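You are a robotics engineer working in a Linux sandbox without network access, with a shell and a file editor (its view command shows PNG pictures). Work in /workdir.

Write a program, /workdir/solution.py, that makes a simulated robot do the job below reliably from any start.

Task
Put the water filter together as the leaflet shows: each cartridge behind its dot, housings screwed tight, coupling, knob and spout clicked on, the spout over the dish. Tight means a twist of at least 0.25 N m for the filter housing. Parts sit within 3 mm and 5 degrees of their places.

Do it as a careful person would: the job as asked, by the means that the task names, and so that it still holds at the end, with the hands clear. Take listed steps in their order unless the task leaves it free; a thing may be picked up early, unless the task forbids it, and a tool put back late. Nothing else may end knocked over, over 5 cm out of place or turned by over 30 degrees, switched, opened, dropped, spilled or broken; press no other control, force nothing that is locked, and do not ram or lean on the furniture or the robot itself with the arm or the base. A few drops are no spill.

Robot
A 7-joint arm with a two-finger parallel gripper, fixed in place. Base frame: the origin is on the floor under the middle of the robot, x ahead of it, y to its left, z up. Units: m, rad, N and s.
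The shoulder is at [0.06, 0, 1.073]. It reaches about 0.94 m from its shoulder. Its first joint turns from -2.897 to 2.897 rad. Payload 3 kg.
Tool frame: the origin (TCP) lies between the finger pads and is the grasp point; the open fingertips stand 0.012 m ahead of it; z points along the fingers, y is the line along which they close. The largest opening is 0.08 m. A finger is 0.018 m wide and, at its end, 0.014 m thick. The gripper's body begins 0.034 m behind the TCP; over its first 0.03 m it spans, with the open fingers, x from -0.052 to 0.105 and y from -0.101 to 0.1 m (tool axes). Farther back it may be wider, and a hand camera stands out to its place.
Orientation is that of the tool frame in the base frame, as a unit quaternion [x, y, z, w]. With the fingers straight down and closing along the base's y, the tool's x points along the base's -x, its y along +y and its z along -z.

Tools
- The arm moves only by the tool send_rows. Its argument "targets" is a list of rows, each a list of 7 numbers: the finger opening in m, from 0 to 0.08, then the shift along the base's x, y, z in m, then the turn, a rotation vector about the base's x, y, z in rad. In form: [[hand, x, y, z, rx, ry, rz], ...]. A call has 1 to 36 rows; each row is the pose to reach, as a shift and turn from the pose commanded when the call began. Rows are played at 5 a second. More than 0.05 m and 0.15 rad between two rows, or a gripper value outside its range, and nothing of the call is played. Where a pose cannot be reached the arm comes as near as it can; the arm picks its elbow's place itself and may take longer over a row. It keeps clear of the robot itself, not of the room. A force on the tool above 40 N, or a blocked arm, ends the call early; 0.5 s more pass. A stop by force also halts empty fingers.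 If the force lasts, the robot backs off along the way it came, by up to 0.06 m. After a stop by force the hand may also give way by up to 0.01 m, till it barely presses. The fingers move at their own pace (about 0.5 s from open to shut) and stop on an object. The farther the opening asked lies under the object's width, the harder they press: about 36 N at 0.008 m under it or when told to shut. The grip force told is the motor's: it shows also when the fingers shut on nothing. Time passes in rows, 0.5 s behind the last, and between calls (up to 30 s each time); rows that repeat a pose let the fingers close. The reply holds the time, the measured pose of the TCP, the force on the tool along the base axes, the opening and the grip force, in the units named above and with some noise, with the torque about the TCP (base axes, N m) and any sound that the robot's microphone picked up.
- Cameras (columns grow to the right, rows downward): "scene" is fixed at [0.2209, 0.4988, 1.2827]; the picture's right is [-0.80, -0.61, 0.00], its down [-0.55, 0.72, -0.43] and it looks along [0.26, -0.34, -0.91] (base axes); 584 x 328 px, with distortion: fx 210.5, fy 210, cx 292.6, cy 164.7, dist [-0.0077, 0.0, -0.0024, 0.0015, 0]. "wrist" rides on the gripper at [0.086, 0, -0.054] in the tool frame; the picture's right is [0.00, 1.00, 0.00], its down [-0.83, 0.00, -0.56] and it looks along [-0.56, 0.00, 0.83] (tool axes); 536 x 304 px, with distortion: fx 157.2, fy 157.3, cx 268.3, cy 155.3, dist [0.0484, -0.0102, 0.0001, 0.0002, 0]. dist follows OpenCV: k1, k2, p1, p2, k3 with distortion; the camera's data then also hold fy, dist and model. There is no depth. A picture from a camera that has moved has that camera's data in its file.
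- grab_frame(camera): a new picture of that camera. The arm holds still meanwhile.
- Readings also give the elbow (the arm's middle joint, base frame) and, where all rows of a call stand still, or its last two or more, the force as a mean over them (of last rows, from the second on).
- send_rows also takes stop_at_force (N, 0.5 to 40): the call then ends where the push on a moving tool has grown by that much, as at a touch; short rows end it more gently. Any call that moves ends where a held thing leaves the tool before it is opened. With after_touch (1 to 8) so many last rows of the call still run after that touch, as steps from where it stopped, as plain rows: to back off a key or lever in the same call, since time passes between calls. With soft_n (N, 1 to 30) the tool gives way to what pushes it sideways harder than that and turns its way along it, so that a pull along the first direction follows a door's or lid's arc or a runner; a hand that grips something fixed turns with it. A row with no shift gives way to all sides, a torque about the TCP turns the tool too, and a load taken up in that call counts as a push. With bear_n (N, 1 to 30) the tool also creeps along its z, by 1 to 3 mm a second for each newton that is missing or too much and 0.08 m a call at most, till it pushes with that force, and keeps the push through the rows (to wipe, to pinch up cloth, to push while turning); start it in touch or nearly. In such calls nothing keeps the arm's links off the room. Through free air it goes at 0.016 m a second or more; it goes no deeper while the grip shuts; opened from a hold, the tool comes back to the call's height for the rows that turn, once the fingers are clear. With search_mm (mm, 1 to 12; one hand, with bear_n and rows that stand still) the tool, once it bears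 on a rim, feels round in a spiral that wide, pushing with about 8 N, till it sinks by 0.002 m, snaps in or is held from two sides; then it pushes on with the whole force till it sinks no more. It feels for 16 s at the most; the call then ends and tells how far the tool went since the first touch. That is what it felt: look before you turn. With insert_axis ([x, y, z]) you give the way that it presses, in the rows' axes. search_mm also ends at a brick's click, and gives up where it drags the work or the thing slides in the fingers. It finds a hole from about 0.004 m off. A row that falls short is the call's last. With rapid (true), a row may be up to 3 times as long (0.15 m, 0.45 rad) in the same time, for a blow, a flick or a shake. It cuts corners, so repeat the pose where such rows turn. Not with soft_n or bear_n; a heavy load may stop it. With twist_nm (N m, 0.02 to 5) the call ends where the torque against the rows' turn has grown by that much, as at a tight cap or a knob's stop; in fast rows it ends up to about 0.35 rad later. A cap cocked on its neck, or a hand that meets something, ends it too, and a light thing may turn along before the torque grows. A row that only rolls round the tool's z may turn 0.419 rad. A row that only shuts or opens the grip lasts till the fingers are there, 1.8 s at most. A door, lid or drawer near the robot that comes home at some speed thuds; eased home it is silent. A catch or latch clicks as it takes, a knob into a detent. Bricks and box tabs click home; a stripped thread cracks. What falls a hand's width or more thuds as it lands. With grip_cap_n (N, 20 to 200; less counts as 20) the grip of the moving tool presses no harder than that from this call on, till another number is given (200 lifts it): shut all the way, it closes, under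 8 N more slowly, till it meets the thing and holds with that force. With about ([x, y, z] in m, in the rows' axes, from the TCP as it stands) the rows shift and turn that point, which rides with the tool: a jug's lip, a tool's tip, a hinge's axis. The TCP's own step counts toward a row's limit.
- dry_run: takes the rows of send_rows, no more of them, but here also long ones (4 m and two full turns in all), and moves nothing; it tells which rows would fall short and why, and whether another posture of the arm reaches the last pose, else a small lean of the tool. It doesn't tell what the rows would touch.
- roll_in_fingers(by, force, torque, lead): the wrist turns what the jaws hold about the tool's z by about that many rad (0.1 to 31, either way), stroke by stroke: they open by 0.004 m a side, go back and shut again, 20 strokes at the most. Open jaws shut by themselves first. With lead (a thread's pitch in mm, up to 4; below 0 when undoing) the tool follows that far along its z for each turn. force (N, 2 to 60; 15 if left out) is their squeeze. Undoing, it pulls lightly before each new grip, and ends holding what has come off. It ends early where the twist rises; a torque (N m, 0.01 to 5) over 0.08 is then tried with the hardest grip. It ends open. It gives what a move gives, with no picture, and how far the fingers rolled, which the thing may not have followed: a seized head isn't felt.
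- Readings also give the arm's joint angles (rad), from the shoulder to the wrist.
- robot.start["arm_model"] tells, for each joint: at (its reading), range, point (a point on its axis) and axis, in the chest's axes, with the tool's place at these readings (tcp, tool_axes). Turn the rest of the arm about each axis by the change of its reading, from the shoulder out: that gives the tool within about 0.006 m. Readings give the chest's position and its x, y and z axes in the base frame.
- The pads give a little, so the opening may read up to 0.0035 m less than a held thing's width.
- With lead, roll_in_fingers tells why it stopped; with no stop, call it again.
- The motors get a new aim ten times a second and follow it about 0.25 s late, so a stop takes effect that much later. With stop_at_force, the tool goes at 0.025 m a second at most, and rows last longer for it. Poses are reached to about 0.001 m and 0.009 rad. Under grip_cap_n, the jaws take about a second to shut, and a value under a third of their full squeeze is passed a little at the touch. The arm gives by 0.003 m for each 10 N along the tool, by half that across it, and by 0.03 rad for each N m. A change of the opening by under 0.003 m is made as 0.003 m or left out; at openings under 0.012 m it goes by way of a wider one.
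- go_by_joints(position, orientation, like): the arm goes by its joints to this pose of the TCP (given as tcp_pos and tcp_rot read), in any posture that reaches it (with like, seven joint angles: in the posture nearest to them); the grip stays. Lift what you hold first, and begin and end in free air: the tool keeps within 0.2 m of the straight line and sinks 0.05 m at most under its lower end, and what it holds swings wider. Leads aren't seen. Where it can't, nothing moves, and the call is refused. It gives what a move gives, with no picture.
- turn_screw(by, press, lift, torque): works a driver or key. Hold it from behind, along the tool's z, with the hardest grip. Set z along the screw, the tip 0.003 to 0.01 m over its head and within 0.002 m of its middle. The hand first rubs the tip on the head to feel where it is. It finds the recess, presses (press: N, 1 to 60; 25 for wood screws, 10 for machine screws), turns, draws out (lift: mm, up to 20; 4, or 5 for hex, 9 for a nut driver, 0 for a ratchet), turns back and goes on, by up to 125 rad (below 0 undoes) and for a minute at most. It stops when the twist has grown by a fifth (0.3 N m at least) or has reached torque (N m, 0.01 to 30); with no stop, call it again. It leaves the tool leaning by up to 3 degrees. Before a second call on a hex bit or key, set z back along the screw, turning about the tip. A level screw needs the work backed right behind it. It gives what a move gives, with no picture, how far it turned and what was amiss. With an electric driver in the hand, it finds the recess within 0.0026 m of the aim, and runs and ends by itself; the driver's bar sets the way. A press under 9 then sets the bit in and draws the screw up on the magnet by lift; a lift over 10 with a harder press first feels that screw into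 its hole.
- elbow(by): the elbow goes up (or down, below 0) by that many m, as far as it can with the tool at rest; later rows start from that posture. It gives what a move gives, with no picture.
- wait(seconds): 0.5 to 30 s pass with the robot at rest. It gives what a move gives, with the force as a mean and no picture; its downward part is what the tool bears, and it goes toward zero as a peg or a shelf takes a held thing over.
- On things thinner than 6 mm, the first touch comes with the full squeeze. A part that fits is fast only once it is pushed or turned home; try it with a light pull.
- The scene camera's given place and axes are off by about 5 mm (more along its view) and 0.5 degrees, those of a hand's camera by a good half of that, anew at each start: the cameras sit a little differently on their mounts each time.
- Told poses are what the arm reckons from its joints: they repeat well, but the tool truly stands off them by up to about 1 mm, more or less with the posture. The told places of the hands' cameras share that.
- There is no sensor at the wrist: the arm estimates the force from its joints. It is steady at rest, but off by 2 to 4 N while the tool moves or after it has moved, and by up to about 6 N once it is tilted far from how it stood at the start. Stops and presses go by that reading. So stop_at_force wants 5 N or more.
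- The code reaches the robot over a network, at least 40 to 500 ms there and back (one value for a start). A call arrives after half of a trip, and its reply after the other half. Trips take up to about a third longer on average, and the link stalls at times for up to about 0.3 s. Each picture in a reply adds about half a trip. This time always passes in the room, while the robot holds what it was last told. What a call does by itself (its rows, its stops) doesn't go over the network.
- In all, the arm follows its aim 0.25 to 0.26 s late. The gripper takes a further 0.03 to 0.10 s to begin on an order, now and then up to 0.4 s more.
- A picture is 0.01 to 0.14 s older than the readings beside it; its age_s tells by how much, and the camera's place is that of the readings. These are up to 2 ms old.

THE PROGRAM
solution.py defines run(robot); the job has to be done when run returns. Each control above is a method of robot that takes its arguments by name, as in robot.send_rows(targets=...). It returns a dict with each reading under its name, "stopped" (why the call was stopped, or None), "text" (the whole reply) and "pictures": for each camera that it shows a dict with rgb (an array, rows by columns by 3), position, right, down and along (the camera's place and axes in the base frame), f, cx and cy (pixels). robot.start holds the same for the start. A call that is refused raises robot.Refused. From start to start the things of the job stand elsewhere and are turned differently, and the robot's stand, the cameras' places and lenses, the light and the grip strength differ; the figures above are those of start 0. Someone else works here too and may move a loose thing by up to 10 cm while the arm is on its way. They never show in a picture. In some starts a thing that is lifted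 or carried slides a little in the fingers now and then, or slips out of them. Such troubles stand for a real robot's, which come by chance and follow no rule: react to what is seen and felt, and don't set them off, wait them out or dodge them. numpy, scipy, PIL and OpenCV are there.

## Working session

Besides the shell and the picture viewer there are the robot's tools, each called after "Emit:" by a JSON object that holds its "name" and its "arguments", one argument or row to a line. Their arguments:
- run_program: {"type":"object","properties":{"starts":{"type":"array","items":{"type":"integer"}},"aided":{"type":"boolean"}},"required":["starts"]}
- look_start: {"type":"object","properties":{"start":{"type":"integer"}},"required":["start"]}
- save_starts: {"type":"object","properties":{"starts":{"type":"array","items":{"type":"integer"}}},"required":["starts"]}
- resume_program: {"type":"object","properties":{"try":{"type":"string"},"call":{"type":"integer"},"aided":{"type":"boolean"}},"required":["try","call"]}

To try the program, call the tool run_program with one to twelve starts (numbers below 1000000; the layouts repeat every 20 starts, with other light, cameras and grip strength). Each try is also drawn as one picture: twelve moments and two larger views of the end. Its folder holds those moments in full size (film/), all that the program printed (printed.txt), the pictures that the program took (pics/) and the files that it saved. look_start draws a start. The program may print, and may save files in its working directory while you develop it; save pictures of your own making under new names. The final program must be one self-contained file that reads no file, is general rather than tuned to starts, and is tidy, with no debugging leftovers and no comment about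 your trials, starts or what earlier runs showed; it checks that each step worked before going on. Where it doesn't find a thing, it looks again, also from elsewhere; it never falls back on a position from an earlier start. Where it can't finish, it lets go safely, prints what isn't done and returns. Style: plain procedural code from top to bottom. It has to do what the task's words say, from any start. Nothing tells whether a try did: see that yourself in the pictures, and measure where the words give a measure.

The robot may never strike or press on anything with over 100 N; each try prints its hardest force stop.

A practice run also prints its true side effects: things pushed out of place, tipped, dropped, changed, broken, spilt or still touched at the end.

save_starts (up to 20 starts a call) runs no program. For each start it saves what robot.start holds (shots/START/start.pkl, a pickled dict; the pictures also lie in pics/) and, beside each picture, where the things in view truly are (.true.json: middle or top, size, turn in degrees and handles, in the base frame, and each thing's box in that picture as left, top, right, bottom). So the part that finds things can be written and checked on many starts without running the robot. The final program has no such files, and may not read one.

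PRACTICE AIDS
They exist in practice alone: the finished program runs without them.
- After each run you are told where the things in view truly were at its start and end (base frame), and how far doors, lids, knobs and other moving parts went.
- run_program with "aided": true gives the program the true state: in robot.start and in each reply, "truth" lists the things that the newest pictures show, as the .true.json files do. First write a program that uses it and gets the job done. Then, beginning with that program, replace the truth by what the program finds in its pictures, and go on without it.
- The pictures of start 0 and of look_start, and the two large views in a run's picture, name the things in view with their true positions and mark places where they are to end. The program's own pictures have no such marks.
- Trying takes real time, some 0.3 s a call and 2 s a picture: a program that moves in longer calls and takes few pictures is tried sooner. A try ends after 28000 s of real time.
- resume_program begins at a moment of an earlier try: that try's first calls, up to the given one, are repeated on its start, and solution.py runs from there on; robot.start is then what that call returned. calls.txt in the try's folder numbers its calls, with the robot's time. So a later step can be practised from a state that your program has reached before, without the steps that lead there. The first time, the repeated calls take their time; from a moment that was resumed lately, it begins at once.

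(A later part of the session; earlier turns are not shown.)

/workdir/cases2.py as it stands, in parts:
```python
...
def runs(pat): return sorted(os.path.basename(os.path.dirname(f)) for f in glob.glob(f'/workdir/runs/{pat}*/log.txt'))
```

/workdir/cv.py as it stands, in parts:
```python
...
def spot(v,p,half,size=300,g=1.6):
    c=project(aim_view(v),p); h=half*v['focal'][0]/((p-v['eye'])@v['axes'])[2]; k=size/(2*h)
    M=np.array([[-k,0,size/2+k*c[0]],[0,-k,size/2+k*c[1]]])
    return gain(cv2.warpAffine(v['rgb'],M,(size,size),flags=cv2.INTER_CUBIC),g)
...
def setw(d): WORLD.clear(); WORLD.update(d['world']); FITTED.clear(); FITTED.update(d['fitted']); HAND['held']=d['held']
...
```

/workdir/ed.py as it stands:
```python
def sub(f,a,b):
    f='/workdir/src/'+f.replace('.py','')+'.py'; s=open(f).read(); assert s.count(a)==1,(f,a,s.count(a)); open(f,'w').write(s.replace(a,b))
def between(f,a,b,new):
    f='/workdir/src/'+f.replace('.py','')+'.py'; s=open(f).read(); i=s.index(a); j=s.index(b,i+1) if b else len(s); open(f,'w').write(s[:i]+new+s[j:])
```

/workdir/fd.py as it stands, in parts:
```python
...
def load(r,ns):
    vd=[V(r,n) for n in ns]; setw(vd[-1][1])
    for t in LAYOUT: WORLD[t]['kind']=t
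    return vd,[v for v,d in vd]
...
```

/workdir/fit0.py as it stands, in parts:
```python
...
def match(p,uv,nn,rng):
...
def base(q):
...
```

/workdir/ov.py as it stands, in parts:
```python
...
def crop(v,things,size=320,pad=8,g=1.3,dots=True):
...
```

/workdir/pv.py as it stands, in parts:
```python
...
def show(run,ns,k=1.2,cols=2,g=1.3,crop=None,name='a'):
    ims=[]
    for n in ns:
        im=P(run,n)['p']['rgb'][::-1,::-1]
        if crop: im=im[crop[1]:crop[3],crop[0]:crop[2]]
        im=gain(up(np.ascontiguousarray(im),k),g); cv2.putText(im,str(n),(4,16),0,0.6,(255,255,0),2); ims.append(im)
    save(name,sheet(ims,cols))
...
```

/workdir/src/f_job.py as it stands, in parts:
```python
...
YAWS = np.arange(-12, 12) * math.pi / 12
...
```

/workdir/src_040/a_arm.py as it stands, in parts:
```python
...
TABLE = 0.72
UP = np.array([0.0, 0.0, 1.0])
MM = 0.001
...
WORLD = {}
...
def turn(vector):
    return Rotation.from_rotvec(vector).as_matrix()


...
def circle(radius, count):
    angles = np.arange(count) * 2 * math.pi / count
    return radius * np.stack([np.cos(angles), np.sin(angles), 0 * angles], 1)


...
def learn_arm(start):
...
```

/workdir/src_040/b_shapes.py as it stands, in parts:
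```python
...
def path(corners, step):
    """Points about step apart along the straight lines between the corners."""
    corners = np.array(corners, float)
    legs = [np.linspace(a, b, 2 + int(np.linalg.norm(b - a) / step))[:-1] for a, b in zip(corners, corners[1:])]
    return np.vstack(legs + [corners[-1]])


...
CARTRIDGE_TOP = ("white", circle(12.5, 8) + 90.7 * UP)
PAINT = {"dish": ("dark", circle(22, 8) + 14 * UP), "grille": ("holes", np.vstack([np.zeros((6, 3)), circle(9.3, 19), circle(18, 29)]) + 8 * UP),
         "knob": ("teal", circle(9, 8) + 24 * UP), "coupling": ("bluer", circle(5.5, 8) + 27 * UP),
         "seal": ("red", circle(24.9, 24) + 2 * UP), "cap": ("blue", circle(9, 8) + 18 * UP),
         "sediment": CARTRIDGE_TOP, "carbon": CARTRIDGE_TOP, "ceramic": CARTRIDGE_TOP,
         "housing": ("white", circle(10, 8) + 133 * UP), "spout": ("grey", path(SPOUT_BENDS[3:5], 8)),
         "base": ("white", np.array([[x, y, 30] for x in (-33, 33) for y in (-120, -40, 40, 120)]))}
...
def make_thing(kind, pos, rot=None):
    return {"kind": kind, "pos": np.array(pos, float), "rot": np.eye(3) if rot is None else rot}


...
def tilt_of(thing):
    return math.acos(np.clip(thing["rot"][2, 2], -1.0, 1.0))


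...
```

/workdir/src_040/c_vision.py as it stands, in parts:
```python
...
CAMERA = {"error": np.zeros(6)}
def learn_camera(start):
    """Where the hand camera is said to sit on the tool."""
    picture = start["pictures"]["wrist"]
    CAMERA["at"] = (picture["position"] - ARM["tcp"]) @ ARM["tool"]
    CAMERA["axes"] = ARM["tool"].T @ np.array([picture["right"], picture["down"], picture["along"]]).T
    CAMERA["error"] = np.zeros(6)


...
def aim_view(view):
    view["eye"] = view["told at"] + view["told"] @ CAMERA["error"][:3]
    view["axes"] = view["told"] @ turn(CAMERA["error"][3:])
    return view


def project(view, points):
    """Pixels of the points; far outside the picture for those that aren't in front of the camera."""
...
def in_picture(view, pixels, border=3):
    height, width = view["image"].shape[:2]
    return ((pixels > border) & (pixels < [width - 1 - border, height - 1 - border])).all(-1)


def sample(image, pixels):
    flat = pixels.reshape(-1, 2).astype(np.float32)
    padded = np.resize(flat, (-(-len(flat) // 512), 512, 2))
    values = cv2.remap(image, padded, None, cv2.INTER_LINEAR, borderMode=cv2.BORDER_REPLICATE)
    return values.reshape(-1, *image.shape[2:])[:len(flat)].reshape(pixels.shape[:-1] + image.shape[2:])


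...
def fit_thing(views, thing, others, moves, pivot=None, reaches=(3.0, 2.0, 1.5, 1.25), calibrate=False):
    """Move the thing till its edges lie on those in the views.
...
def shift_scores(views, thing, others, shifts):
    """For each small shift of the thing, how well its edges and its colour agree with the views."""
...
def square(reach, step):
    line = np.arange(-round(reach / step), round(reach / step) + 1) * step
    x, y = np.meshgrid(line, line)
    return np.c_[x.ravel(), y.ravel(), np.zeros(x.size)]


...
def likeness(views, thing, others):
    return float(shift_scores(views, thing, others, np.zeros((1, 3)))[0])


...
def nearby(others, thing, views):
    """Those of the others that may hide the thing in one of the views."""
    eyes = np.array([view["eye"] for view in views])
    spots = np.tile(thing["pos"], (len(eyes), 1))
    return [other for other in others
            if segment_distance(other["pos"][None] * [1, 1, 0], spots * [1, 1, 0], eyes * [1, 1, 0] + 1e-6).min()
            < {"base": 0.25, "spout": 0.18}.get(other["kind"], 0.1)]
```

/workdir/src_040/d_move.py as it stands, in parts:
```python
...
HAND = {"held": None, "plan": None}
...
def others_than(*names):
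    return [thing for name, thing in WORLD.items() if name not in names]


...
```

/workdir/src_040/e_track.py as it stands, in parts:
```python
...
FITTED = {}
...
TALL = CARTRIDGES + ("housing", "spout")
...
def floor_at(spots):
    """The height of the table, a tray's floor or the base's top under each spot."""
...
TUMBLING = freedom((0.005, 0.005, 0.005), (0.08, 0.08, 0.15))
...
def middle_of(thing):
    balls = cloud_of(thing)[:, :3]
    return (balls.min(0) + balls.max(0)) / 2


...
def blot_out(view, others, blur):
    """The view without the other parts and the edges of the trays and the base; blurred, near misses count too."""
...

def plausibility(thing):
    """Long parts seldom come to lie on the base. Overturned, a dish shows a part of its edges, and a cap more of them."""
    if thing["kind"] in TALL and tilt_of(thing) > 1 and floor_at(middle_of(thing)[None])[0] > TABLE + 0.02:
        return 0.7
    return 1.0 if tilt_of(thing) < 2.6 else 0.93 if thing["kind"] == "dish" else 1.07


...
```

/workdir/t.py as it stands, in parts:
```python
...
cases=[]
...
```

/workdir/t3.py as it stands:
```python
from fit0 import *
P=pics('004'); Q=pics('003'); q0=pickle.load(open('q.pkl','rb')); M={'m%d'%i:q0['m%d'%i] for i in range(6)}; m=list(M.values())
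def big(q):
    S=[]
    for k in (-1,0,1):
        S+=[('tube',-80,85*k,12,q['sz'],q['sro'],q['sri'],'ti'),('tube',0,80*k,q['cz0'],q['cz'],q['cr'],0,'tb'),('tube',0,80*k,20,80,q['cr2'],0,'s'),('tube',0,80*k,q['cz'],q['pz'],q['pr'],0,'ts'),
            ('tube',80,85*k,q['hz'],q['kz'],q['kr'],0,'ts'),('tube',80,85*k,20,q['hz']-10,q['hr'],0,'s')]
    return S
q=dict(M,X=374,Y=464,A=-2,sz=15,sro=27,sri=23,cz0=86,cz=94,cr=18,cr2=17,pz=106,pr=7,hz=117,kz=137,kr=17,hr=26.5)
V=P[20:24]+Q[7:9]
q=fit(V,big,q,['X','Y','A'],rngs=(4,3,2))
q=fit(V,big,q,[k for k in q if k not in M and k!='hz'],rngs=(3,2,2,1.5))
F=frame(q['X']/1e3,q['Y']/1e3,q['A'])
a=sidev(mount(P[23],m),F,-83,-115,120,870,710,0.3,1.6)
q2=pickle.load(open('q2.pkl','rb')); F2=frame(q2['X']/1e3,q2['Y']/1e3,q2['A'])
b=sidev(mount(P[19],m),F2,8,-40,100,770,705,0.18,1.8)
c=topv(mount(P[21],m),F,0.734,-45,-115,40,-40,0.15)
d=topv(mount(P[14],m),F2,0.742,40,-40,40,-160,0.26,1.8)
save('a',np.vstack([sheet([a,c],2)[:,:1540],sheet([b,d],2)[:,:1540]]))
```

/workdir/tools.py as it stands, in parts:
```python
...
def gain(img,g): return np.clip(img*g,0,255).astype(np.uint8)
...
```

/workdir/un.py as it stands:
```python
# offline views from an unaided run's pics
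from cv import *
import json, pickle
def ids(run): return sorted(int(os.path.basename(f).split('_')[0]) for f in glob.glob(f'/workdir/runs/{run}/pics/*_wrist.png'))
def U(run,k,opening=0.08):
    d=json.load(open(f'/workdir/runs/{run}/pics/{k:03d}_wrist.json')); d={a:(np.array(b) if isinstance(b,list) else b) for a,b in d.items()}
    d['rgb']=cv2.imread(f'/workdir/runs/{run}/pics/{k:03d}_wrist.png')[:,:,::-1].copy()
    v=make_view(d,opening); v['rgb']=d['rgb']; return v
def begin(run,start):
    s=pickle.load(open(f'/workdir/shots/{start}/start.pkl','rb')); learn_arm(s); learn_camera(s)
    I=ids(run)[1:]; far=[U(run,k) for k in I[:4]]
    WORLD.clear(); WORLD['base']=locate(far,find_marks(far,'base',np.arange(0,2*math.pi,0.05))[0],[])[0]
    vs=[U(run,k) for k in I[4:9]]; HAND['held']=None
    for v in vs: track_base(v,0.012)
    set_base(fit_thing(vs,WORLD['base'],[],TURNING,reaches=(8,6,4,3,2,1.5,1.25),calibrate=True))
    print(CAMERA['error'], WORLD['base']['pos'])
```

```bash
cd /workdir && sed '/^src=open/,$d' t.py > t3.py && cat >> t3.py <<'E'
ims=[]
for run,vs,W,F,cam,true,tcp in cases[3:]:
    WORLD.clear(); WORLD.update(W); FITTED.clear(); FITTED.update(F); HAND['held']=None; CAMERA['at'],CAMERA['axes'],CAMERA['error']=cam
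    last=WORLD['grille']; others=[x for n,x in WORLD.items() if n!='grille' and 'lost' not in x]
    t=make_thing('grille',true-0.004*UP); near=nearby([o for o in others if o['kind'] in PAINT],t,vs)
    sharp=[blot_out(v,others,0) for v in vs]; bl=[blot_out(v,others,1.2) for v in vs]
    sh=np.vstack([square(.008,.001)+z*UP for z in (-.004,-.002,0,.002,.004)])
    sc=shift_scores(vs,t,near,sh); t=dict(t,pos=t['pos']+sh[sc.argmax()])
    f=fit_thing(vs,t,near,TUMBLING,middle_of(t),(4,3,2,1.5,1.25)); f2=fit_thing(vs,t,near,TUMBLING,middle_of(t),(1.5,1.25))
    print(run,np.round(middle_of(t),4),'grid',round(sc.max(),2),'sharp',round(likeness(sharp,t,near),2),'blurred',round(likeness(bl,t,[]),3),'fit',round(likeness(sharp,f,near),2),round(tilt_of(f),2),'fit2',round(likeness(sharp,f2,near),2),[round(likeness([v],t,near),2) for v in vs])
    ims+=[crop(v,[t],200,12) for v in vs]
out(ims,6)
E
python t3.py
```

```text
040_start41 [ 0.381  -0.179   0.7275] grid 0.21 sharp 0.21 blurred 0.155 fit 0.2 0.01 fit2 0.2 [0.21, 0.2, 0.19]
040_start45 [ 0.369  -0.277   0.7325] grid 0.24 sharp 0.22 blurred 0.139 fit 0.18 0.02 fit2 0.19 [0.24, 0.21, 0.24]
041_start120 [ 0.378  -0.238   0.7355] grid 0.3 sharp 0.19 blurred 0.091 fit 0.18 0.03 fit2 0.18 [0.28, 0.2, 0.39]
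041_start120 [ 0.377  -0.237   0.7395] grid 0.3 sharp 0.19 blurred 0.075 fit 0.19 0.04 fit2 0.19 [0.22, 0.28, 0.31]
041_start120 [ 0.375  -0.242   0.7375] grid 0.31 sharp 0.19 blurred 0.102 fit 0.19 0.03 fit2 0.19 [0.26, 0.24, 0.4]
```

View /workdir/v/a.png

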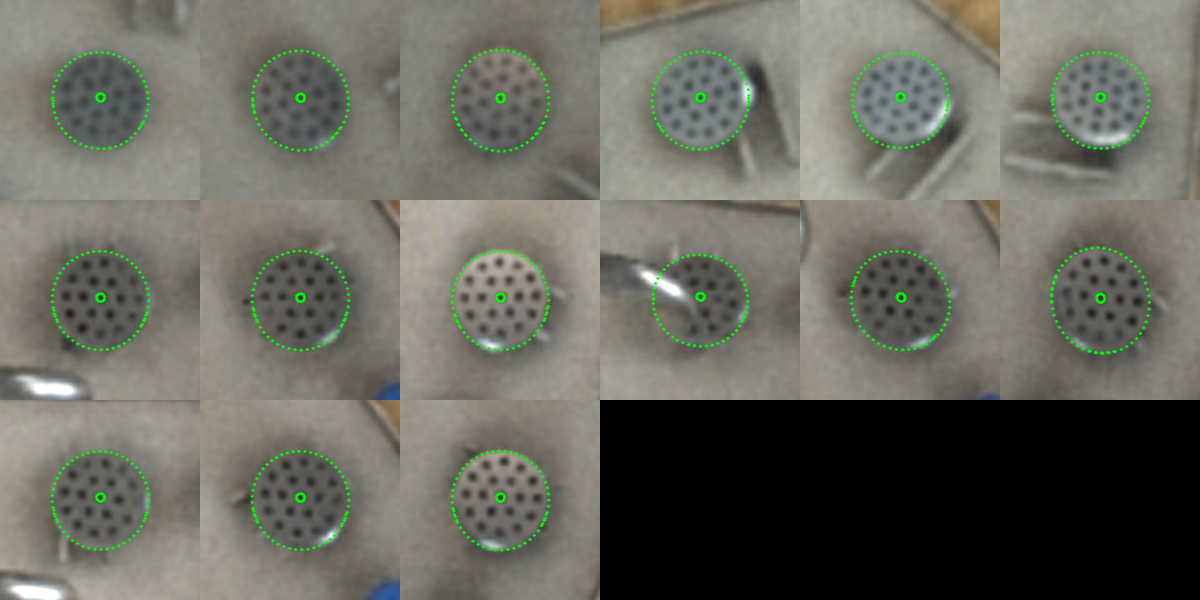

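```bash
cd /workdir && sed -n 33,50p src/c_vision.py; grep -n -A8 "^def sample" src/c_vision.py; grep -n -A8 "^def paint_of" src/*.py; sed '/^src=open/,$d' t.py > t3.py && cat >> t3.py <<'E'
ims=[]
def dots(v,s):
    L=cv2.GaussianBlur(np.log(v['image'].mean(2)+15),(0,0),s)
    xx=cv2.Sobel(L,cv2.CV_32F,2,0,ksize=1); yy=cv2.Sobel(L,cv2.CV_32F,0,2,ksize=1); xy=cv2.Sobel(L,cv2.CV_32F,1,1,ksize=3,scale=.25)
    return np.clip(((xx+yy)/2-np.hypot((xx-yy)/2,xy))/0.01,0,1)
disc=square(.02,.002); disc=disc[np.linalg.norm(disc,axis=1)<.0205]
for run,vs,W,F,cam,true,tcp in cases:
    WORLD.clear(); WORLD.update(W); FITTED.clear(); FITTED.update(F); HAND['held']=None; CAMERA['at'],CAMERA['axes'],CAMERA['error']=cam
    g=square(.25,.002)+tcp*[1,1,0]; n=int(math.sqrt(len(g))); o=[]
    for name,fn in (('tint',lambda v:v['tints']['holes']),('hess',lambda v:dots(v,0.6))):
        best=np.zeros((n,n))
        for z in (.73,.74,.75,.76):
            ms=[]
            for v in vs:
                v=aim_view(v); px=project(v,g+z*UP); m=(sample(fn(v),px)*in_picture(v,px)).reshape(n,n).astype(np.float32)
                ms.append(m)
            k=(np.linalg.norm(square(.02,.002),axis=1)<.0205).reshape(21,21).astype(np.float32); k/=k.sum()
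            m=cv2.filter2D(np.prod(ms,0)**(1/3) if name=='hess' else np.mean(ms,0),-1,k)
            best=np.maximum(best,m)
        d=np.linalg.norm(g[:,:2]-true[:2],axis=1).reshape(n,n)
        o.append('%s %.3f/%.3f'%(name,best[d<.01].max(),best[d>.04].max()))
        ims.append(cv2.cvtColor((best/best.max()*255).astype(np.uint8),cv2.COLOR_GRAY2RGB))
    print(run,o)
out(ims,8)
E
python t3.py
```

```text
def tints(image):
    """How much each pixel is of each colour, from 0 to 1; brightness is taken against that of the whole picture."""
    red, green, blue = np.log(image + 8).transpose(2, 0, 1)
    light = (red + green + blue) / 3
    light -= np.median(light[:len(light) * 2 // 3])
    levels = {"blue": np.minimum(blue - red - 0.35, 2 * (blue - green - 0.12)) / 0.3,
              "teal": np.minimum(green - red - 0.3, 2 * (green - blue + 0.2)) / 0.3,
              "red": (red - green - 0.5) / 0.3, "grey": (0.6 - np.abs(red - blue - 0.05)) / 0.25,
              "red line": (cv2.morphologyEx(red - 2 * green + blue, cv2.MORPH_TOPHAT, np.ones((7, 7))) - 0.1) / 0.5,
              "bluer": (blue - red - cv2.GaussianBlur(blue - red, (0, 0), 18) - 0.12) / 0.25,
              "holes": (cv2.morphologyEx(light, cv2.MORPH_BLACKHAT, np.ones((9, 9))) - 0.05) / 0.2,
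              "orange": (red - blue - 0.7) / 0.4, "black": (-0.2 - light) / 0.4,
              "white": (light - 0.05) / 0.3, "dark": (0.3 - light) / 0.4}
    return {name: np.clip(level, 0.0, 1.0) for name, level in levels.items()}


def aim_view(view):
    view["eye"] = view["told at"] + view["told"] @ CAMERA["error"][:3]
73:def sample(image, pixels):
74-    flat = pixels.reshape(-1, 2).astype(np.float32)
75-    padded = np.resize(flat, (-(-len(flat) // 512), 512, 2))
76-    values = cv2.remap(image, padded, None, cv2.INTER_LINEAR, borderMode=cv2.BORDER_REPLICATE)
77-    return values.reshape(-1, *image.shape[2:])[:len(flat)].reshape(pixels.shape[:-1] + image.shape[2:])
78-
79-
80-def behind_fingers(view, points):
81-    """Which points the fingers hide; they are grown by the uncertainty of the camera's place."""
src/b_shapes.py:110:def paint_of(thing):
src/b_shapes.py-111-    paints = PAINT_LYING if tilt_of(thing) > 1 and thing["kind"] in PAINT_LYING else PAINT
src/b_shapes.py-112-    tint, spots = paints.get(thing["kind"], ("grey", np.zeros((0, 3))))
src/b_shapes.py-113-    return tint, place_in(thing, spots * MM)
src/b_shapes.py-114-
src/b_shapes.py-115-
src/b_shapes.py-116-def cloud_of(thing):
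src/b_shapes.py-117-    """Balls (x, y, z, radius) that cover the thing's surface."""
src/b_shapes.py-118-    shape = shape_of(thing)
032_start6 ['tint 0.380/0.556', 'hess 0.117/0.116']
033_start32 ['tint 0.387/0.511', 'hess 0.149/0.114']
034_start49 ['tint 0.317/0.697', 'hess 0.150/0.204']
040_start41 ['tint 0.167/0.633', 'hess 0.187/0.148']
040_start45 ['tint 0.327/0.404', 'hess 0.163/0.093']
041_start120 ['tint 0.287/0.425', 'hess 0.186/0.117']
041_start120 ['tint 0.328/0.490', 'hess 0.158/0.094']
041_start120 ['tint 0.283/0.469', 'hess 0.195/0.094']
```

```bash
cd /workdir && cat > t4.py <<'E'
from ed import *
sub('e_track','''def plausibility(thing):
    """Long parts seldom come to lie on the base. Overturned, a dish shows a part of its edges, and a cap more of them."""
    if thing["kind"] in TALL and tilt_of(thing) > 1 and floor_at(middle_of(thing)[None])[0] > TABLE + 0.02:
        return 0.7
''','''def search_holes(views, spot):
    """From afar the grille's rim is faint, but its holes show. Gives the grille where the views agree on a patch of dark dots."""
    specks = []
    for view in views:
        light = cv2.GaussianBlur(np.log(view["level"]), (0, 0), 0.6)
        xx, yy, xy = (cv2.Sobel(light, cv2.CV_32F, *way, ksize=3, scale=0.25) for way in ((2, 0), (0, 2), (1, 1)))
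        specks.append(np.clip(((xx + yy) / 2 - np.hypot((xx - yy) / 2, xy)) / 0.007, 0, 1))
    radii = np.linalg.norm(square(0.04, 0.002), axis=1).reshape(41, 41)
    disc, ring = radii < 0.021, (radii > 0.028) & (radii < 0.04)
    kernel, found = (disc / disc.sum() - ring / ring.sum()).astype(np.float32), []
    for height in (0.01, 0.02, 0.03, 0.04):
        points = square(0.25, 0.002) + np.r_[spot[:2], TABLE + height]
        pixels = [project(view, points) for view in views]
        dots = np.prod([sample(speck, at) * in_picture(view, at) for view, speck, at in zip(views, specks, pixels)], 0)
        patches = cv2.filter2D((dots ** (1 / len(views))).reshape(251, 251), -1, kernel).ravel()
        found.append((make_thing("grille", points[patches.argmax()] - 0.008 * UP), 2 * patches.max()))
    return max(found, key=lambda match: match[1])


def plausibility(thing):
    """No part lies inside the base, and long ones seldom on it. Overturned, a dish shows a part of its edges, and a cap more."""
    middle = middle_of(thing)
    floor = floor_at(middle[None])[0]
    if floor > TABLE + 0.02 and middle[2] < floor - 0.001 and thing["kind"] != "seal":
        return 0.4
    if thing["kind"] in TALL and tilt_of(thing) > 1 and floor > TABLE + 0.02:
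        return 0.7
''')
E
python t4.py; grep -n '"base": {' -A6 src/b_shapes.py; sed '/^src=open/,$d' t.py > t3.py && cat >> t3.py <<'E'
for run,vs,W,F,cam,true,tcp in cases:
    WORLD.clear(); WORLD.update(W); FITTED.clear(); FITTED.update(F); HAND['held']=None; CAMERA['at'],CAMERA['axes'],CAMERA['error']=cam
    t0=time.time(); t,s=search_holes([aim_view(v) for v in vs],tcp); print(run,np.round((middle_of(t)-true)*1e3),round(s,2),round(time.time()-t0,2))
for ks in ((206,209,212),):
    vs=[U('041_start120',m[k]) for k in ks]; t,s=search_holes(vs,vs[1]['tcp']); print(np.round(middle_of(t),3),round(s,2))
# searches for other parts: is the grille found where it is, and what scores come up where it is not in range
for run in sorted(os.path.basename(os.path.dirname(f)) for f in glob.glob('runs/03[2-6]*/log.txt')):
    L=open(f'runs/{run}/log.txt').read().split('\n'); buf=[]; c=0
    for l in L:
        if l.startswith('#') and ' p[' in l: z=float(l.split(' p[')[1].split(']')[0].split(',')[2])
        if l.endswith(' look'):
            buf=buf+[int(l.split()[0][1:])] if abs(z-1)<0.004 else []
            if len(buf)==3 and c<1:
                c+=1; vd=[V(run,k) for k in buf]; vs=[v for v,_ in vd]; setw(vd[0][1]); t,s=search_holes(vs,vs[1]['tcp'])
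                g=WORLD.get('grille')
                if g is not None: print(run,'range',np.round(np.abs((g['pos']-vs[1]['tcp'])[:2]).max(),2),'off',np.round(np.linalg.norm(t['pos']-g['pos'])*1e3),round(s,2),'fitted' if 'grille' in FITTED else '')
                buf=[]
E
python t3.py
```

```text
31:    "base": {"tubes": [(0, y, 30, 47, 21.95, 18.95, 0, "tibs") for y in (80, 0, -80)]
32-             + [(0, y, 29.8, 30, 4.85, 0, 0, "t") for y in (80, 0, -80)]
33-             + [(25, -141, 30, 47, 13.1, 8.1, 0, "ti"), (-22, -141, 30, 43, 4.9, 0, 0, ""),
34-                (0, 130, 30, 43, 4, 0, 0, ""), (-78, -141, 8, 13.4, 31.9, 28.6, 0, "")],
35-             "boxes": [([-44.5, -174, 0], [44.5, 144, 29.5]), ([-110, -173, 0], [-45, -109, 7.5])],
36-             "wires": [(loop(dot), 0.0) for dot in DOTS]},
37-    "dish": {"tubes": [(0, 0, 1.5, 17.7, 27.8, 25.3, 0, "tibs"), (0, 0, 3, 14, 25.3, 19.7, 0, "i"), (0, 0, 0, 3, 19.7, 0, 0, "t")]},
032_start6 [ 3. -0. -0.] 0.2 0.1
033_start32 [ 256. -111.   -6.] 0.22 0.08
034_start49 [213. 245.  12.] 0.34 0.09
040_start41 [-0. -1. -0.] 0.33 0.08
040_start45 [-1.  1.  5.] 0.24 0.09
041_start120 [1. 1. 2.] 0.3 0.09
041_start120 [1. 2. 2.] 0.24 0.08
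041_start120 [ 0. -3.  2.] 0.31 0.08
[ 0.419 -0.315  0.728] 0.07
032_start0 range 0.17 off 342.0 0.27 
032_start1 range 0.76 off 813.0 0.24 
032_start14 range 0.85 off 839.0 0.11 
032_start16 range 0.67 off 822.0 0.23 
032_start2 range 0.0 off 8.0 0.34 
032_start4 range 0.43 off 598.0 0.27 
032_start5 range 0.17 off 469.0 0.25 
032_start6 range 0.22 off 430.0 0.3 
033_start29 range 0.22 off 232.0 0.28 fitted
033_start32 range 0.0 off 274.0 0.22 
033_start37 range 0.13 off 397.0 0.38 fitted
034_start40 range 0.08 off 2.0 0.28 
034_start41 range 0.15 off 358.0 0.33 
034_start42 range 0.57 off 743.0 0.16 
034_start44 range 0.46 off 593.0 0.28 
034_start45 range 0.13 off 217.0 0.27 fitted
034_start47 range 0.14 off 340.0 0.31 
034_start48 range 0.44 off 425.0 0.23 
034_start49 range 0.0 off 222.0 0.34 
034_start52 range 0.07 off 79.0 0.34 
034_start54 range 0.68 off 663.0 0.12 
034_start56 range 0.45 off 599.0 0.27 
034_start59 range 0.08 off 3.0 0.26 
035_start61 range 0.24 off 160.0 0.28 fitted
035_start63 range 0.26 off 221.0 0.19 fitted
035_start68 range 0.2 off 99.0 0.29 fitted
035_start74 range 0.57 off 574.0 0.19 fitted
036_start74 range 0.08 off 237.0 0.24 fitted
036_start80 range 0.07 off 237.0 0.3 fitted
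036_start82 range 0.08 off 236.0 0.31 fitted
036_start85 range 0.25 off 436.0 0.34 
036_start88 range 0.1 off 205.0 0.3 fitted
036_start90 range 0.08 off 237.0 0.3 fitted
036_start97 range 0.09 off 237.0 0.29 fitted
036_start99 range 0.07 off 237.0 0.3 fitted
```

```bash
cd /workdir && cat > t4.py <<'E'
from ed import *
between('e_track','def search_holes(','def plausibility','''def search_holes(views, others, spot):
    """From afar the grille's rim is faint, but its holes show. Gives the grille where the views agree on a patch of dark specks."""
    specks = [blot_out(view, others, 0.3)["tints"]["specks"] for view in views]
    radii = np.linalg.norm(square(0.04, 0.002), axis=1).reshape(41, 41)
    disc, ring = radii < 0.021, (radii > 0.028) & (radii < 0.04)
    found = []
    for height in (0.01, 0.02, 0.03, 0.04):
        points = square(0.25, 0.002) + np.r_[spot[:2], TABLE + height]
        pixels = [project(view, points) for view in views]
        agreed = np.prod([sample(speck, at) * in_picture(view, at) for view, speck, at in zip(views, specks, pixels)], 0) ** (1 / 3)
        patches = cv2.filter2D(agreed.reshape(251, 251), -1, disc / disc.sum() - ring / ring.sum()).ravel()
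        found.append((make_thing("grille", points[patches.argmax()] - 0.008 * UP), 2 * patches.max()))
    return max(found, key=lambda match: match[1])


''')
sub('c_vision','''    levels = {"blue"''','''    smooth = cv2.GaussianBlur(np.log(image.mean(2) + 25), (0, 0), 0.6)
    xx, yy, xy = (cv2.Sobel(smooth, cv2.CV_32F, *way, ksize=3, scale=0.25) for way in ((2, 0), (0, 2), (1, 1)))
    levels = {"blue"''')
sub('c_vision','''              "orange": (red''','''              "specks": ((xx + yy) / 2 - np.hypot((xx - yy) / 2, xy)) / 0.007,
              "orange": (red''')
E
python t4.py; grep -n "def plausibility" src/e_track.py; sed -i "s/search_holes(\[aim_view(v) for v in vs\],tcp)/search_holes([aim_view(v) for v in vs],others_than('grille'),tcp)/; s/search_holes(vs,vs/search_holes(vs,[o for o in others_than('grille') if 'lost' not in o],vs/" t3.py; python t3.py
```

```text
336:def plausibility(thing):
032_start6 [ -27. -134.   10.] 0.16 0.18
033_start32 [ 256. -113.   -6.] 0.23 0.17
034_start49 [213. 245.  12.] 0.35 0.18
040_start41 [-0. -1. -0.] 0.35 0.17
040_start45 [-1.  1.  5.] 0.25 0.17
041_start120 [1. 1. 2.] 0.31 0.18
041_start120 [ 277. -148.   -8.] 0.14 0.18
041_start120 [-2. -3.  2.] 0.33 0.19
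[ 0.419 -0.315  0.728] 0.08
032_start0 range 0.17 off 342.0 0.28 
032_start1 range 0.76 off 851.0 0.14 
032_start14 range 0.85 off 849.0 0.11 
032_start16 range 0.67 off 924.0 0.14 
032_start2 range 0.0 off 7.0 0.35 
032_start4 range 0.43 off 493.0 0.27 
032_start5 range 0.17 off 146.0 0.25 
032_start6 range 0.22 off 402.0 0.29 
033_start29 range 0.22 off 232.0 0.29 fitted
033_start32 range 0.0 off 274.0 0.23 
033_start37 range 0.13 off 100.0 0.25 fitted
034_start40 range 0.08 off 2.0 0.28 
034_start41 range 0.15 off 358.0 0.34 
034_start42 range 0.57 off 487.0 0.16 
034_start44 range 0.46 off 489.0 0.27 
034_start45 range 0.13 off 217.0 0.28 fitted
034_start47 range 0.14 off 340.0 0.32 
034_start48 range 0.44 off 425.0 0.24 
034_start49 range 0.0 off 222.0 0.35 
034_start52 range 0.07 off 2.0 0.33 
034_start54 range 0.68 off 594.0 0.13 
034_start56 range 0.45 off 356.0 0.26 
034_start59 range 0.08 off 3.0 0.27 
035_start61 range 0.24 off 160.0 0.29 fitted
035_start63 range 0.26 off 221.0 0.2 fitted
035_start68 range 0.2 off 99.0 0.3 fitted
035_start74 range 0.57 off 635.0 0.12 fitted
036_start74 range 0.08 off 237.0 0.26 fitted
036_start80 range 0.07 off 237.0 0.31 fitted
036_start82 range 0.08 off 236.0 0.31 fitted
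036_start85 range 0.25 off 436.0 0.35 
036_start88 range 0.1 off 236.0 0.28 fitted
036_start90 range 0.08 off 237.0 0.31 fitted
036_start97 range 0.09 off 237.0 0.3 fitted
036_start99 range 0.07 off 237.0 0.31 fitted
```

```bash
cd /workdir && sed '/^# searches for other/,$d' t3.py | sed '/^for ks in ((206/,$d' > t5.py && cat >> t5.py <<'E'
ims=[]
for i in (0,1,2,6):
    run,vs,W,F,cam,true,tcp=cases[i]
    WORLD.clear(); WORLD.update(W); FITTED.clear(); FITTED.update(F); HAND['held']=None; CAMERA['at'],CAMERA['axes'],CAMERA['error']=cam
    t,s=search_holes([aim_view(v) for v in vs],others_than('grille'),tcp); v=vs[1]
    a=gain(v['rgb'].copy(),1.3); cv2.circle(a,tuple(np.round(project(v,t['pos'])).astype(int).tolist()),14,(255,0,0),1)
    b=cv2.cvtColor((blot_out(v,others_than('grille'),.3)['tints']['specks']*255).astype(np.uint8),cv2.COLOR_GRAY2RGB)
    ims.append(np.hstack([a,b]))
cv2.imwrite('v/a.png',np.vstack(ims)[:,:,::-1])
E
python t5.py >/dev/null
```

```text
(no output)
```

View /workdir/v/a.png

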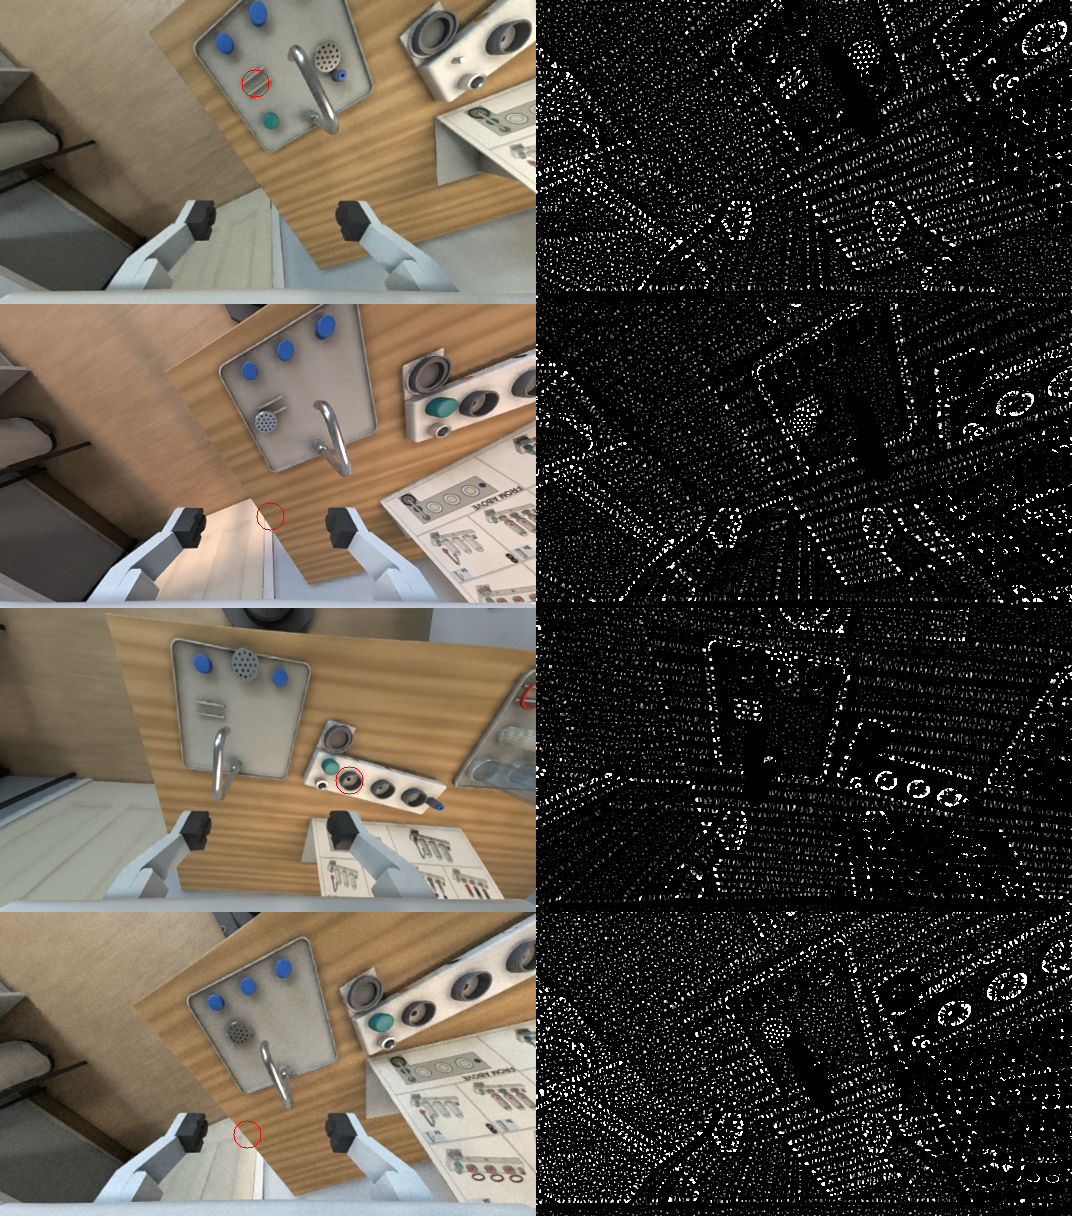

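```bash
cd /workdir && cp src_040/c_vision.py src/c_vision.py && cat > t4.py <<'E'
from ed import *
between('e_track','def search_holes(','def plausibility','''def search_holes(views, spot):
    """From afar the grille's rim is faint, but its holes show. Gives the grille where the views match their pattern best."""
    lights = [np.log(view["level"]) for view in views]
    details = [(light - cv2.GaussianBlur(light, (0, 0), 1.5)).clip(-0.08, 0.08) for light in lights]
    gaps = [np.linalg.norm(square(0.0195, 0.0015)[:, None] - GRILLE_HOLES * MM @ turn(UP * yaw), axis=2).min(1) for yaw in YAWS[:8] / 2]
    patterns = [-np.exp(-(gap / 0.003) ** 2).reshape(27, 27).astype(np.float32) for gap in gaps]
    found = []
    for height in np.arange(0.008, 0.05, 0.004):
        points = square(0.27, 0.0015).reshape(361, 361, 3) + np.r_[spot[:2], TABLE + height]
        pixels = [project(view, points) for view in views]
        plane = sum(sample(detail, at) * in_picture(view, at) for view, detail, at in zip(views, details, pixels))
        scores = np.max([cv2.matchTemplate(plane, pattern, cv2.TM_CCOEFF_NORMED) for pattern in patterns], 0)
        found.append((make_thing("grille", points[13:-13, 13:-13].reshape(-1, 3)[scores.argmax()] - 0.008 * UP), scores.max()))
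    return max(found, key=lambda match: match[1])


''')
sub('b_shapes','''PAINT = {''','''GRILLE_HOLES = np.vstack([np.zeros((1, 3)), circle(9.3, 6), circle(18, 12)])
PAINT = {''')
E
python t4.py; sed -i "s/,others_than('grille'),tcp)/,tcp)/; s/search_holes(vs,\[o for o in others_than('grille') if 'lost' not in o\],vs/search_holes(vs,vs/" t3.py; python t3.py; echo OFFSET; sed -i 's/circle(18, 12)\])/circle(18, 24)[1::2]])/' src/b_shapes.py; python t3.py | head -9
```

```text
032_start6 [1. 0. 2.] 0.63 0.56
033_start32 [ 3. -0. -4.] 0.61 0.53
034_start49 [ 1. -1. -4.] 0.74 0.55
040_start41 [-1. -0.  6.] 0.79 0.5
040_start45 [ 3. -1. -3.] 0.7 0.5
041_start120 [1. 2. 2.] 0.85 0.46
041_start120 [0. 2. 2.] 0.76 0.5
041_start120 [-1. -3. -2.] 0.79 0.48
[ 0.379 -0.236  0.734] 0.73
032_start0 range 0.17 off 4.0 0.77 
032_start1 range 0.76 off 577.0 0.41 
032_start14 range 0.85 off 721.0 0.39 
032_start16 range 0.67 off 617.0 0.44 
032_start2 range 0.0 off 6.0 0.84 
032_start4 range 0.43 off 621.0 0.38 
032_start5 range 0.17 off 10.0 0.71 
032_start6 range 0.22 off 4.0 0.7 
033_start29 range 0.22 off 2.0 0.66 fitted
033_start32 range 0.0 off 5.0 0.61 
033_start37 range 0.13 off 2.0 0.74 fitted
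034_start40 range 0.08 off 8.0 0.78 
034_start41 range 0.15 off 4.0 0.81 
034_start42 range 0.57 off 699.0 0.42 
034_start44 range 0.46 off 603.0 0.38 
034_start45 range 0.13 off 6.0 0.77 fitted
034_start47 range 0.14 off 1.0 0.84 
034_start48 range 0.44 off 546.0 0.37 
034_start49 range 0.0 off 125.0 0.74 
034_start52 range 0.07 off 5.0 0.78 
034_start54 range 0.68 off 675.0 0.4 
034_start56 range 0.45 off 390.0 0.35 
034_start59 range 0.08 off 4.0 0.78 
035_start61 range 0.24 off 8.0 0.82 fitted
035_start63 range 0.26 off 362.0 0.42 fitted
035_start68 range 0.2 off 7.0 0.7 fitted
035_start74 range 0.57 off 641.0 0.43 fitted
036_start74 range 0.08 off 4.0 0.66 fitted
036_start80 range 0.07 off 2.0 0.66 fitted
036_start82 range 0.08 off 3.0 0.7 fitted
036_start85 range 0.25 off 10.0 0.74 
036_start88 range 0.1 off 2.0 0.74 fitted
036_start90 range 0.08 off 2.0 0.64 fitted
036_start97 range 0.09 off 6.0 0.73 fitted
036_start99 range 0.07 off 2.0 0.62 fitted
OFFSET
032_start6 [1. 0. 2.] 0.53 0.5
033_start32 [ 3. -0. -4.] 0.48 0.47
034_start49 [ 1. -1. -4.] 0.61 0.48
040_start41 [-1. -0.  6.] 0.63 0.44
040_start45 [ 3. -1. -3.] 0.55 0.48
041_start120 [1. 2. 2.] 0.66 0.46
041_start120 [0. 2. 6.] 0.62 0.48
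041_start120 [-1. -3. -2.] 0.66 0.49
[ 0.38  -0.23   0.726] 0.6
```

```bash
cd /workdir && sed -i 's/circle(18, 24)\[1::2\]\])/circle(18, 12)])/' src/b_shapes.py && grep -n GRILLE_HOLES src/b_shapes.py && cat > t5.py <<'E'
from un import *
for run in runs('03')+runs('040'):
    L=open(f'runs/{run}/log.txt').read().split('\n'); buf=[]
    for l in L:
        if l.endswith(' look'): buf.append(int(l.split()[0][1:]))
        if 'NEAR grille' in l:
            vd=[V(run,k) for k in buf[-3:]]; vs=[v for v,_ in vd]; setw(vd[0][1]); t,s=search_holes(vs,middle_of(WORLD['grille']))
            print(run,l.strip()[12:],'|',np.round(middle_of(t),3),round(s,2))
run='041_start120'; s=pickle.load(open('shots/120/start.pkl','rb')); learn_arm(s); learn_camera(s)
Wd,F,g,err=pickle.load(open('w120.pkl','rb')); CAMERA['error']=err
I=ids(run); G=[int(l.split()[0]) for l in open(f'runs/{run}/calls.txt') if 'grab' in l]; m=dict(zip(G,I[1:]))
for ks in ((190,196,202),(217,223,229),(261,267,273)):
    vs=[U(run,m[k]) for k in ks]; t,s=search_holes(vs,vs[1]['tcp']); print(ks,np.round(middle_of(t),3),round(s,2))
E
python t5.py; cat exp_grille.py exp_drop.py
```

```text
55:GRILLE_HOLES = np.vstack([np.zeros((1, 3)), circle(9.3, 6), circle(18, 12)])


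SUBSET.update({k: ("dish", "knob", "grille", "seal") for k in range(20)})
WRONG = {0: (3.5, 0), 2: (-3.5, 0), 5: (5, 0), 8: (-5, 0), 10: (0, 3.5), 14: (2.5, 0), 17: (-2.7, 1), 19: (4, -1.5)}
DEV["cap"] = 1100
real_seat, real_insert, real_steps, real_leave = seat_in_view, insert, dev_steps, leave
def dev_steps(steps, robot): return [s for s in real_steps(steps, robot) if s[0] not in ("seal 1", "seal 2")]
def seat_in_view(view, kind, local):
    seat = real_seat(view, kind, local)
    if kind == "grille" and HAND["held"] and DEV["layout"] in WRONG:
        x, y = WRONG[DEV["layout"]]
        seat = seat + MM * (x * heading(hand_yaw()) + y * heading(hand_yaw() + math.pi / 2))
    return seat
def insert(robot, local):
    if HAND["held"]["kind"] != "grille" or DEV["layout"] not in WRONG:
        return real_insert(robot, local)
    line_up(robot, local, 0.011); touch_down(robot, gap_to(local)); debug("gap", gap_to(local) * 1e3, "WRONG", WRONG.pop(DEV["layout"]))
    return False
def leave(robot, local):
    held = HAND["held"]
    if held["kind"] != "seal" or DEV.get("dropped"):
        return real_leave(robot, local)
    DEV["dropped"] = True
    rng = np.random.default_rng(DEV["layout"])
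    glide(robot, np.r_[rng.normal(size=2) * 0.002, rng.uniform(0.002, 0.012)], pace=0.003)
    HAND["held"] = None; set_fingers(robot, 0.012)
    thing = held_in_world(held, HAND["pos"], HAND["rot"])
    WORLD[held["name"]] = dict(thing, pos=np.r_[thing["pos"][:2], TABLE], lost="fallen")
    raise Trouble("DROPPED on purpose")
real_find = find_on_seat
def find_on_seat(robot, name, local):
    try: return real_find(robot, name, local)
    finally: debug("true", [(t["centre"], t["tilt"]) for t in DEV["truth"] or [] if ("drip" in t["name"] and name == "grille")])

TAP = ("dish", "knob", "coupling", "grille", "spout")
SUBSET.update({0: ("knob", "coupling"), 1: ("dish", "grille", "seal"), 2: CARTRIDGES, 14: CARTRIDGES, 8: CARTRIDGES, 4: ("housing",), 16: ("housing",), 12: 1, 5: TAP, 7: TAP, 9: TAP, 19: TAP})
DROPS = {0: ["knob", "knob", "coupling", "coupling"], 1: ["dish", "seal 1", "seal 2", "seal 3"], 2: list(CARTRIDGES), 14: list(CARTRIDGES), 8: list(CARTRIDGES), 4: ["housing 1", "housing 2", "housing 3"],
         16: ["housing 1", "housing 2", "housing 3"], 12: ["cap 2", "cap 2"], 5: ["spout"], 7: ["spout", "coupling"], 9: ["spout", "grille"], 19: ["spout", "knob"]}
DEV["cap"] = 1400
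RNG = []
real_put = put
def put(robot, local):
    name, drops = HAND["held"]["name"], DROPS.get(DEV["layout"], [])
    if name not in drops:
        return real_put(robot, local)
    drops.remove(name)
    if not RNG: RNG.append(np.random.default_rng(DEV["layout"] + 200))
    rng = RNG[0]
    go_clear(robot)
    way = (place_in(WORLD["base"], local) - HAND["pos"]) * [1, 1, 0]; part = rng.choice([0.0, 0.1, 0.25, 0.5]); n = max(2, int(np.linalg.norm(way) * part / 0.025))
    rows = [[0.0, *(way * part * (i + 1) / n).tolist(), 0, 0, 0] for i in range(n)]
    rows += [[0.08, *(way * part * (n + 1 + (i > 0)) / n).tolist(), 0, 0, 0] for i in range(5)]
    held, HAND["held"], HAND["opening"] = HAND["held"], None, 0.08
    note(robot.send_rows(targets=rows))
    thing = held_in_world(held, HAND["pos"], HAND["rot"])
    WORLD[name] = dict(thing, pos=np.r_[thing["pos"][:2], TABLE], lost="fallen")
    raise Trouble("DROPPED on purpose")Traceback (most recent call last):
  File "/workdir/t5.py", line 2, in <module>
    for run in runs('03')+runs('040'):
               ^^^^
NameError: name 'runs' is not defined. Did you mean: 'run'?
```

```bash
cd /workdir && sed -i 's/^from un import \*/from un import *\nfrom cases2 import runs/' t5.py && python t5.py | cut -c1-190
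```

```text
031_start0 [0.2902, 0.1335, 0.7249] 0 0.512 | [0.24  0.264 0.746] 0.4
031_start2 [0.4354, -0.2475, 0.7339] 24 0.4233 | [ 0.194 -0.061  0.738] 1.0
032_start2 [0.5834, 0.0748, 0.7792] 2 0.1132 [([0.417, -0.225, 0.736], 0)] | [0.563 0.088 0.766] 0.38
032_start2 [0.5829, 0.2296, 0.769] 4 0.1342 [([0.417, -0.225, 0.736], 0)] | [0.579 0.234 0.766] 0.39
032_start2 [0.5837, 0.1489, 0.7692] 15 0.1274 [([0.417, -0.225, 0.736], 0)] | [0.581 0.154 0.766] 0.38
032_start2 [0.3563, 0.5615, 0.7349] 14 0.2721 [([0.417, -0.225, 0.736], 0)] | [0.284 0.528 0.754] 0.47
032_start2 [0.1312, 0.3551, 0.8329] 16 0.1221 [([0.417, -0.225, 0.736], 0)] | [0.131 0.386 0.75 ] 0.48
032_start2 [0.3609, 0.4759, 0.7371] 4 0.2821 [([0.417, -0.225, 0.736], 0)] | [0.281 0.462 0.758] 0.48
032_start2 [0.1303, 0.3067, 0.8333] 16 0.1803 [([0.417, -0.225, 0.736], 0)] | [0.154 0.399 0.754] 0.48
032_start2 [0.3608, 0.4758, 0.7372] 4 0.2783 [([0.417, -0.225, 0.736], 0)] | [0.28  0.468 0.762] 0.45
032_start6 [0.5197, -0.1439, 0.729] 1 0.4918 [([0.519, -0.144, 0.728], 0)] | [ 0.281 -0.168  0.746] 1.0
033_start32 [0.4969, -0.2159, 0.7357] 16 0.5104 [([0.495, -0.216, 0.734], 17)] | [ 0.261 -0.102  0.726] 1.0
033_start32 [0.4822, -0.0714, 0.7288] 2 0.5579 [([0.48, -0.071, 0.728], 0)] | [ 0.245 -0.114  0.738] 1.0
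034_start49 [0.3865, -0.0154, 0.7473] 1 0.5053 [([0.386, -0.016, 0.746], 180)] | [0.182 0.199 0.734] 1.0
035_start65 [0.34, -0.2643, 0.7375] 1 0.2792 [([0.34, -0.264, 0.736], 0)] | [ 0.098 -0.054  0.726] 1.0
036_start99 [0.3318, -0.1014, 0.7366] 1 0.4655 [([0.332, -0.102, 0.736], 0)] | [ 0.077 -0.24   0.73 ] 1.0
040_start41 [0.5137, 0.071, 0.7685] 4 0.1283 [([0.381, -0.178, 0.728], 180)] | [ 0.38  -0.179  0.73 ] 0.78
040_start41 [0.3811, -0.1789, 0.7283] 2 0.4826 [([0.381, -0.178, 0.728], 180)] | [ 0.145 -0.154  0.738] 1.0
040_start45 [0.369, -0.2769, 0.7342] 22 0.3865 [([0.367, -0.276, 0.733], 166)] | [ 0.129 -0.111  0.734] 1.0
040_start45 [0.42, -0.2743, 0.7287] 1 0.4423 [([0.419, -0.274, 0.728], 180)] | [ 0.185 -0.242  0.726] 1.0
(190, 196, 202) [0.592 0.182 0.758] 0.38
(217, 223, 229) [ 0.133 -0.088  0.75 ] 1.0
(261, 267, 273) [0.324 0.184 0.742] 1.0
```

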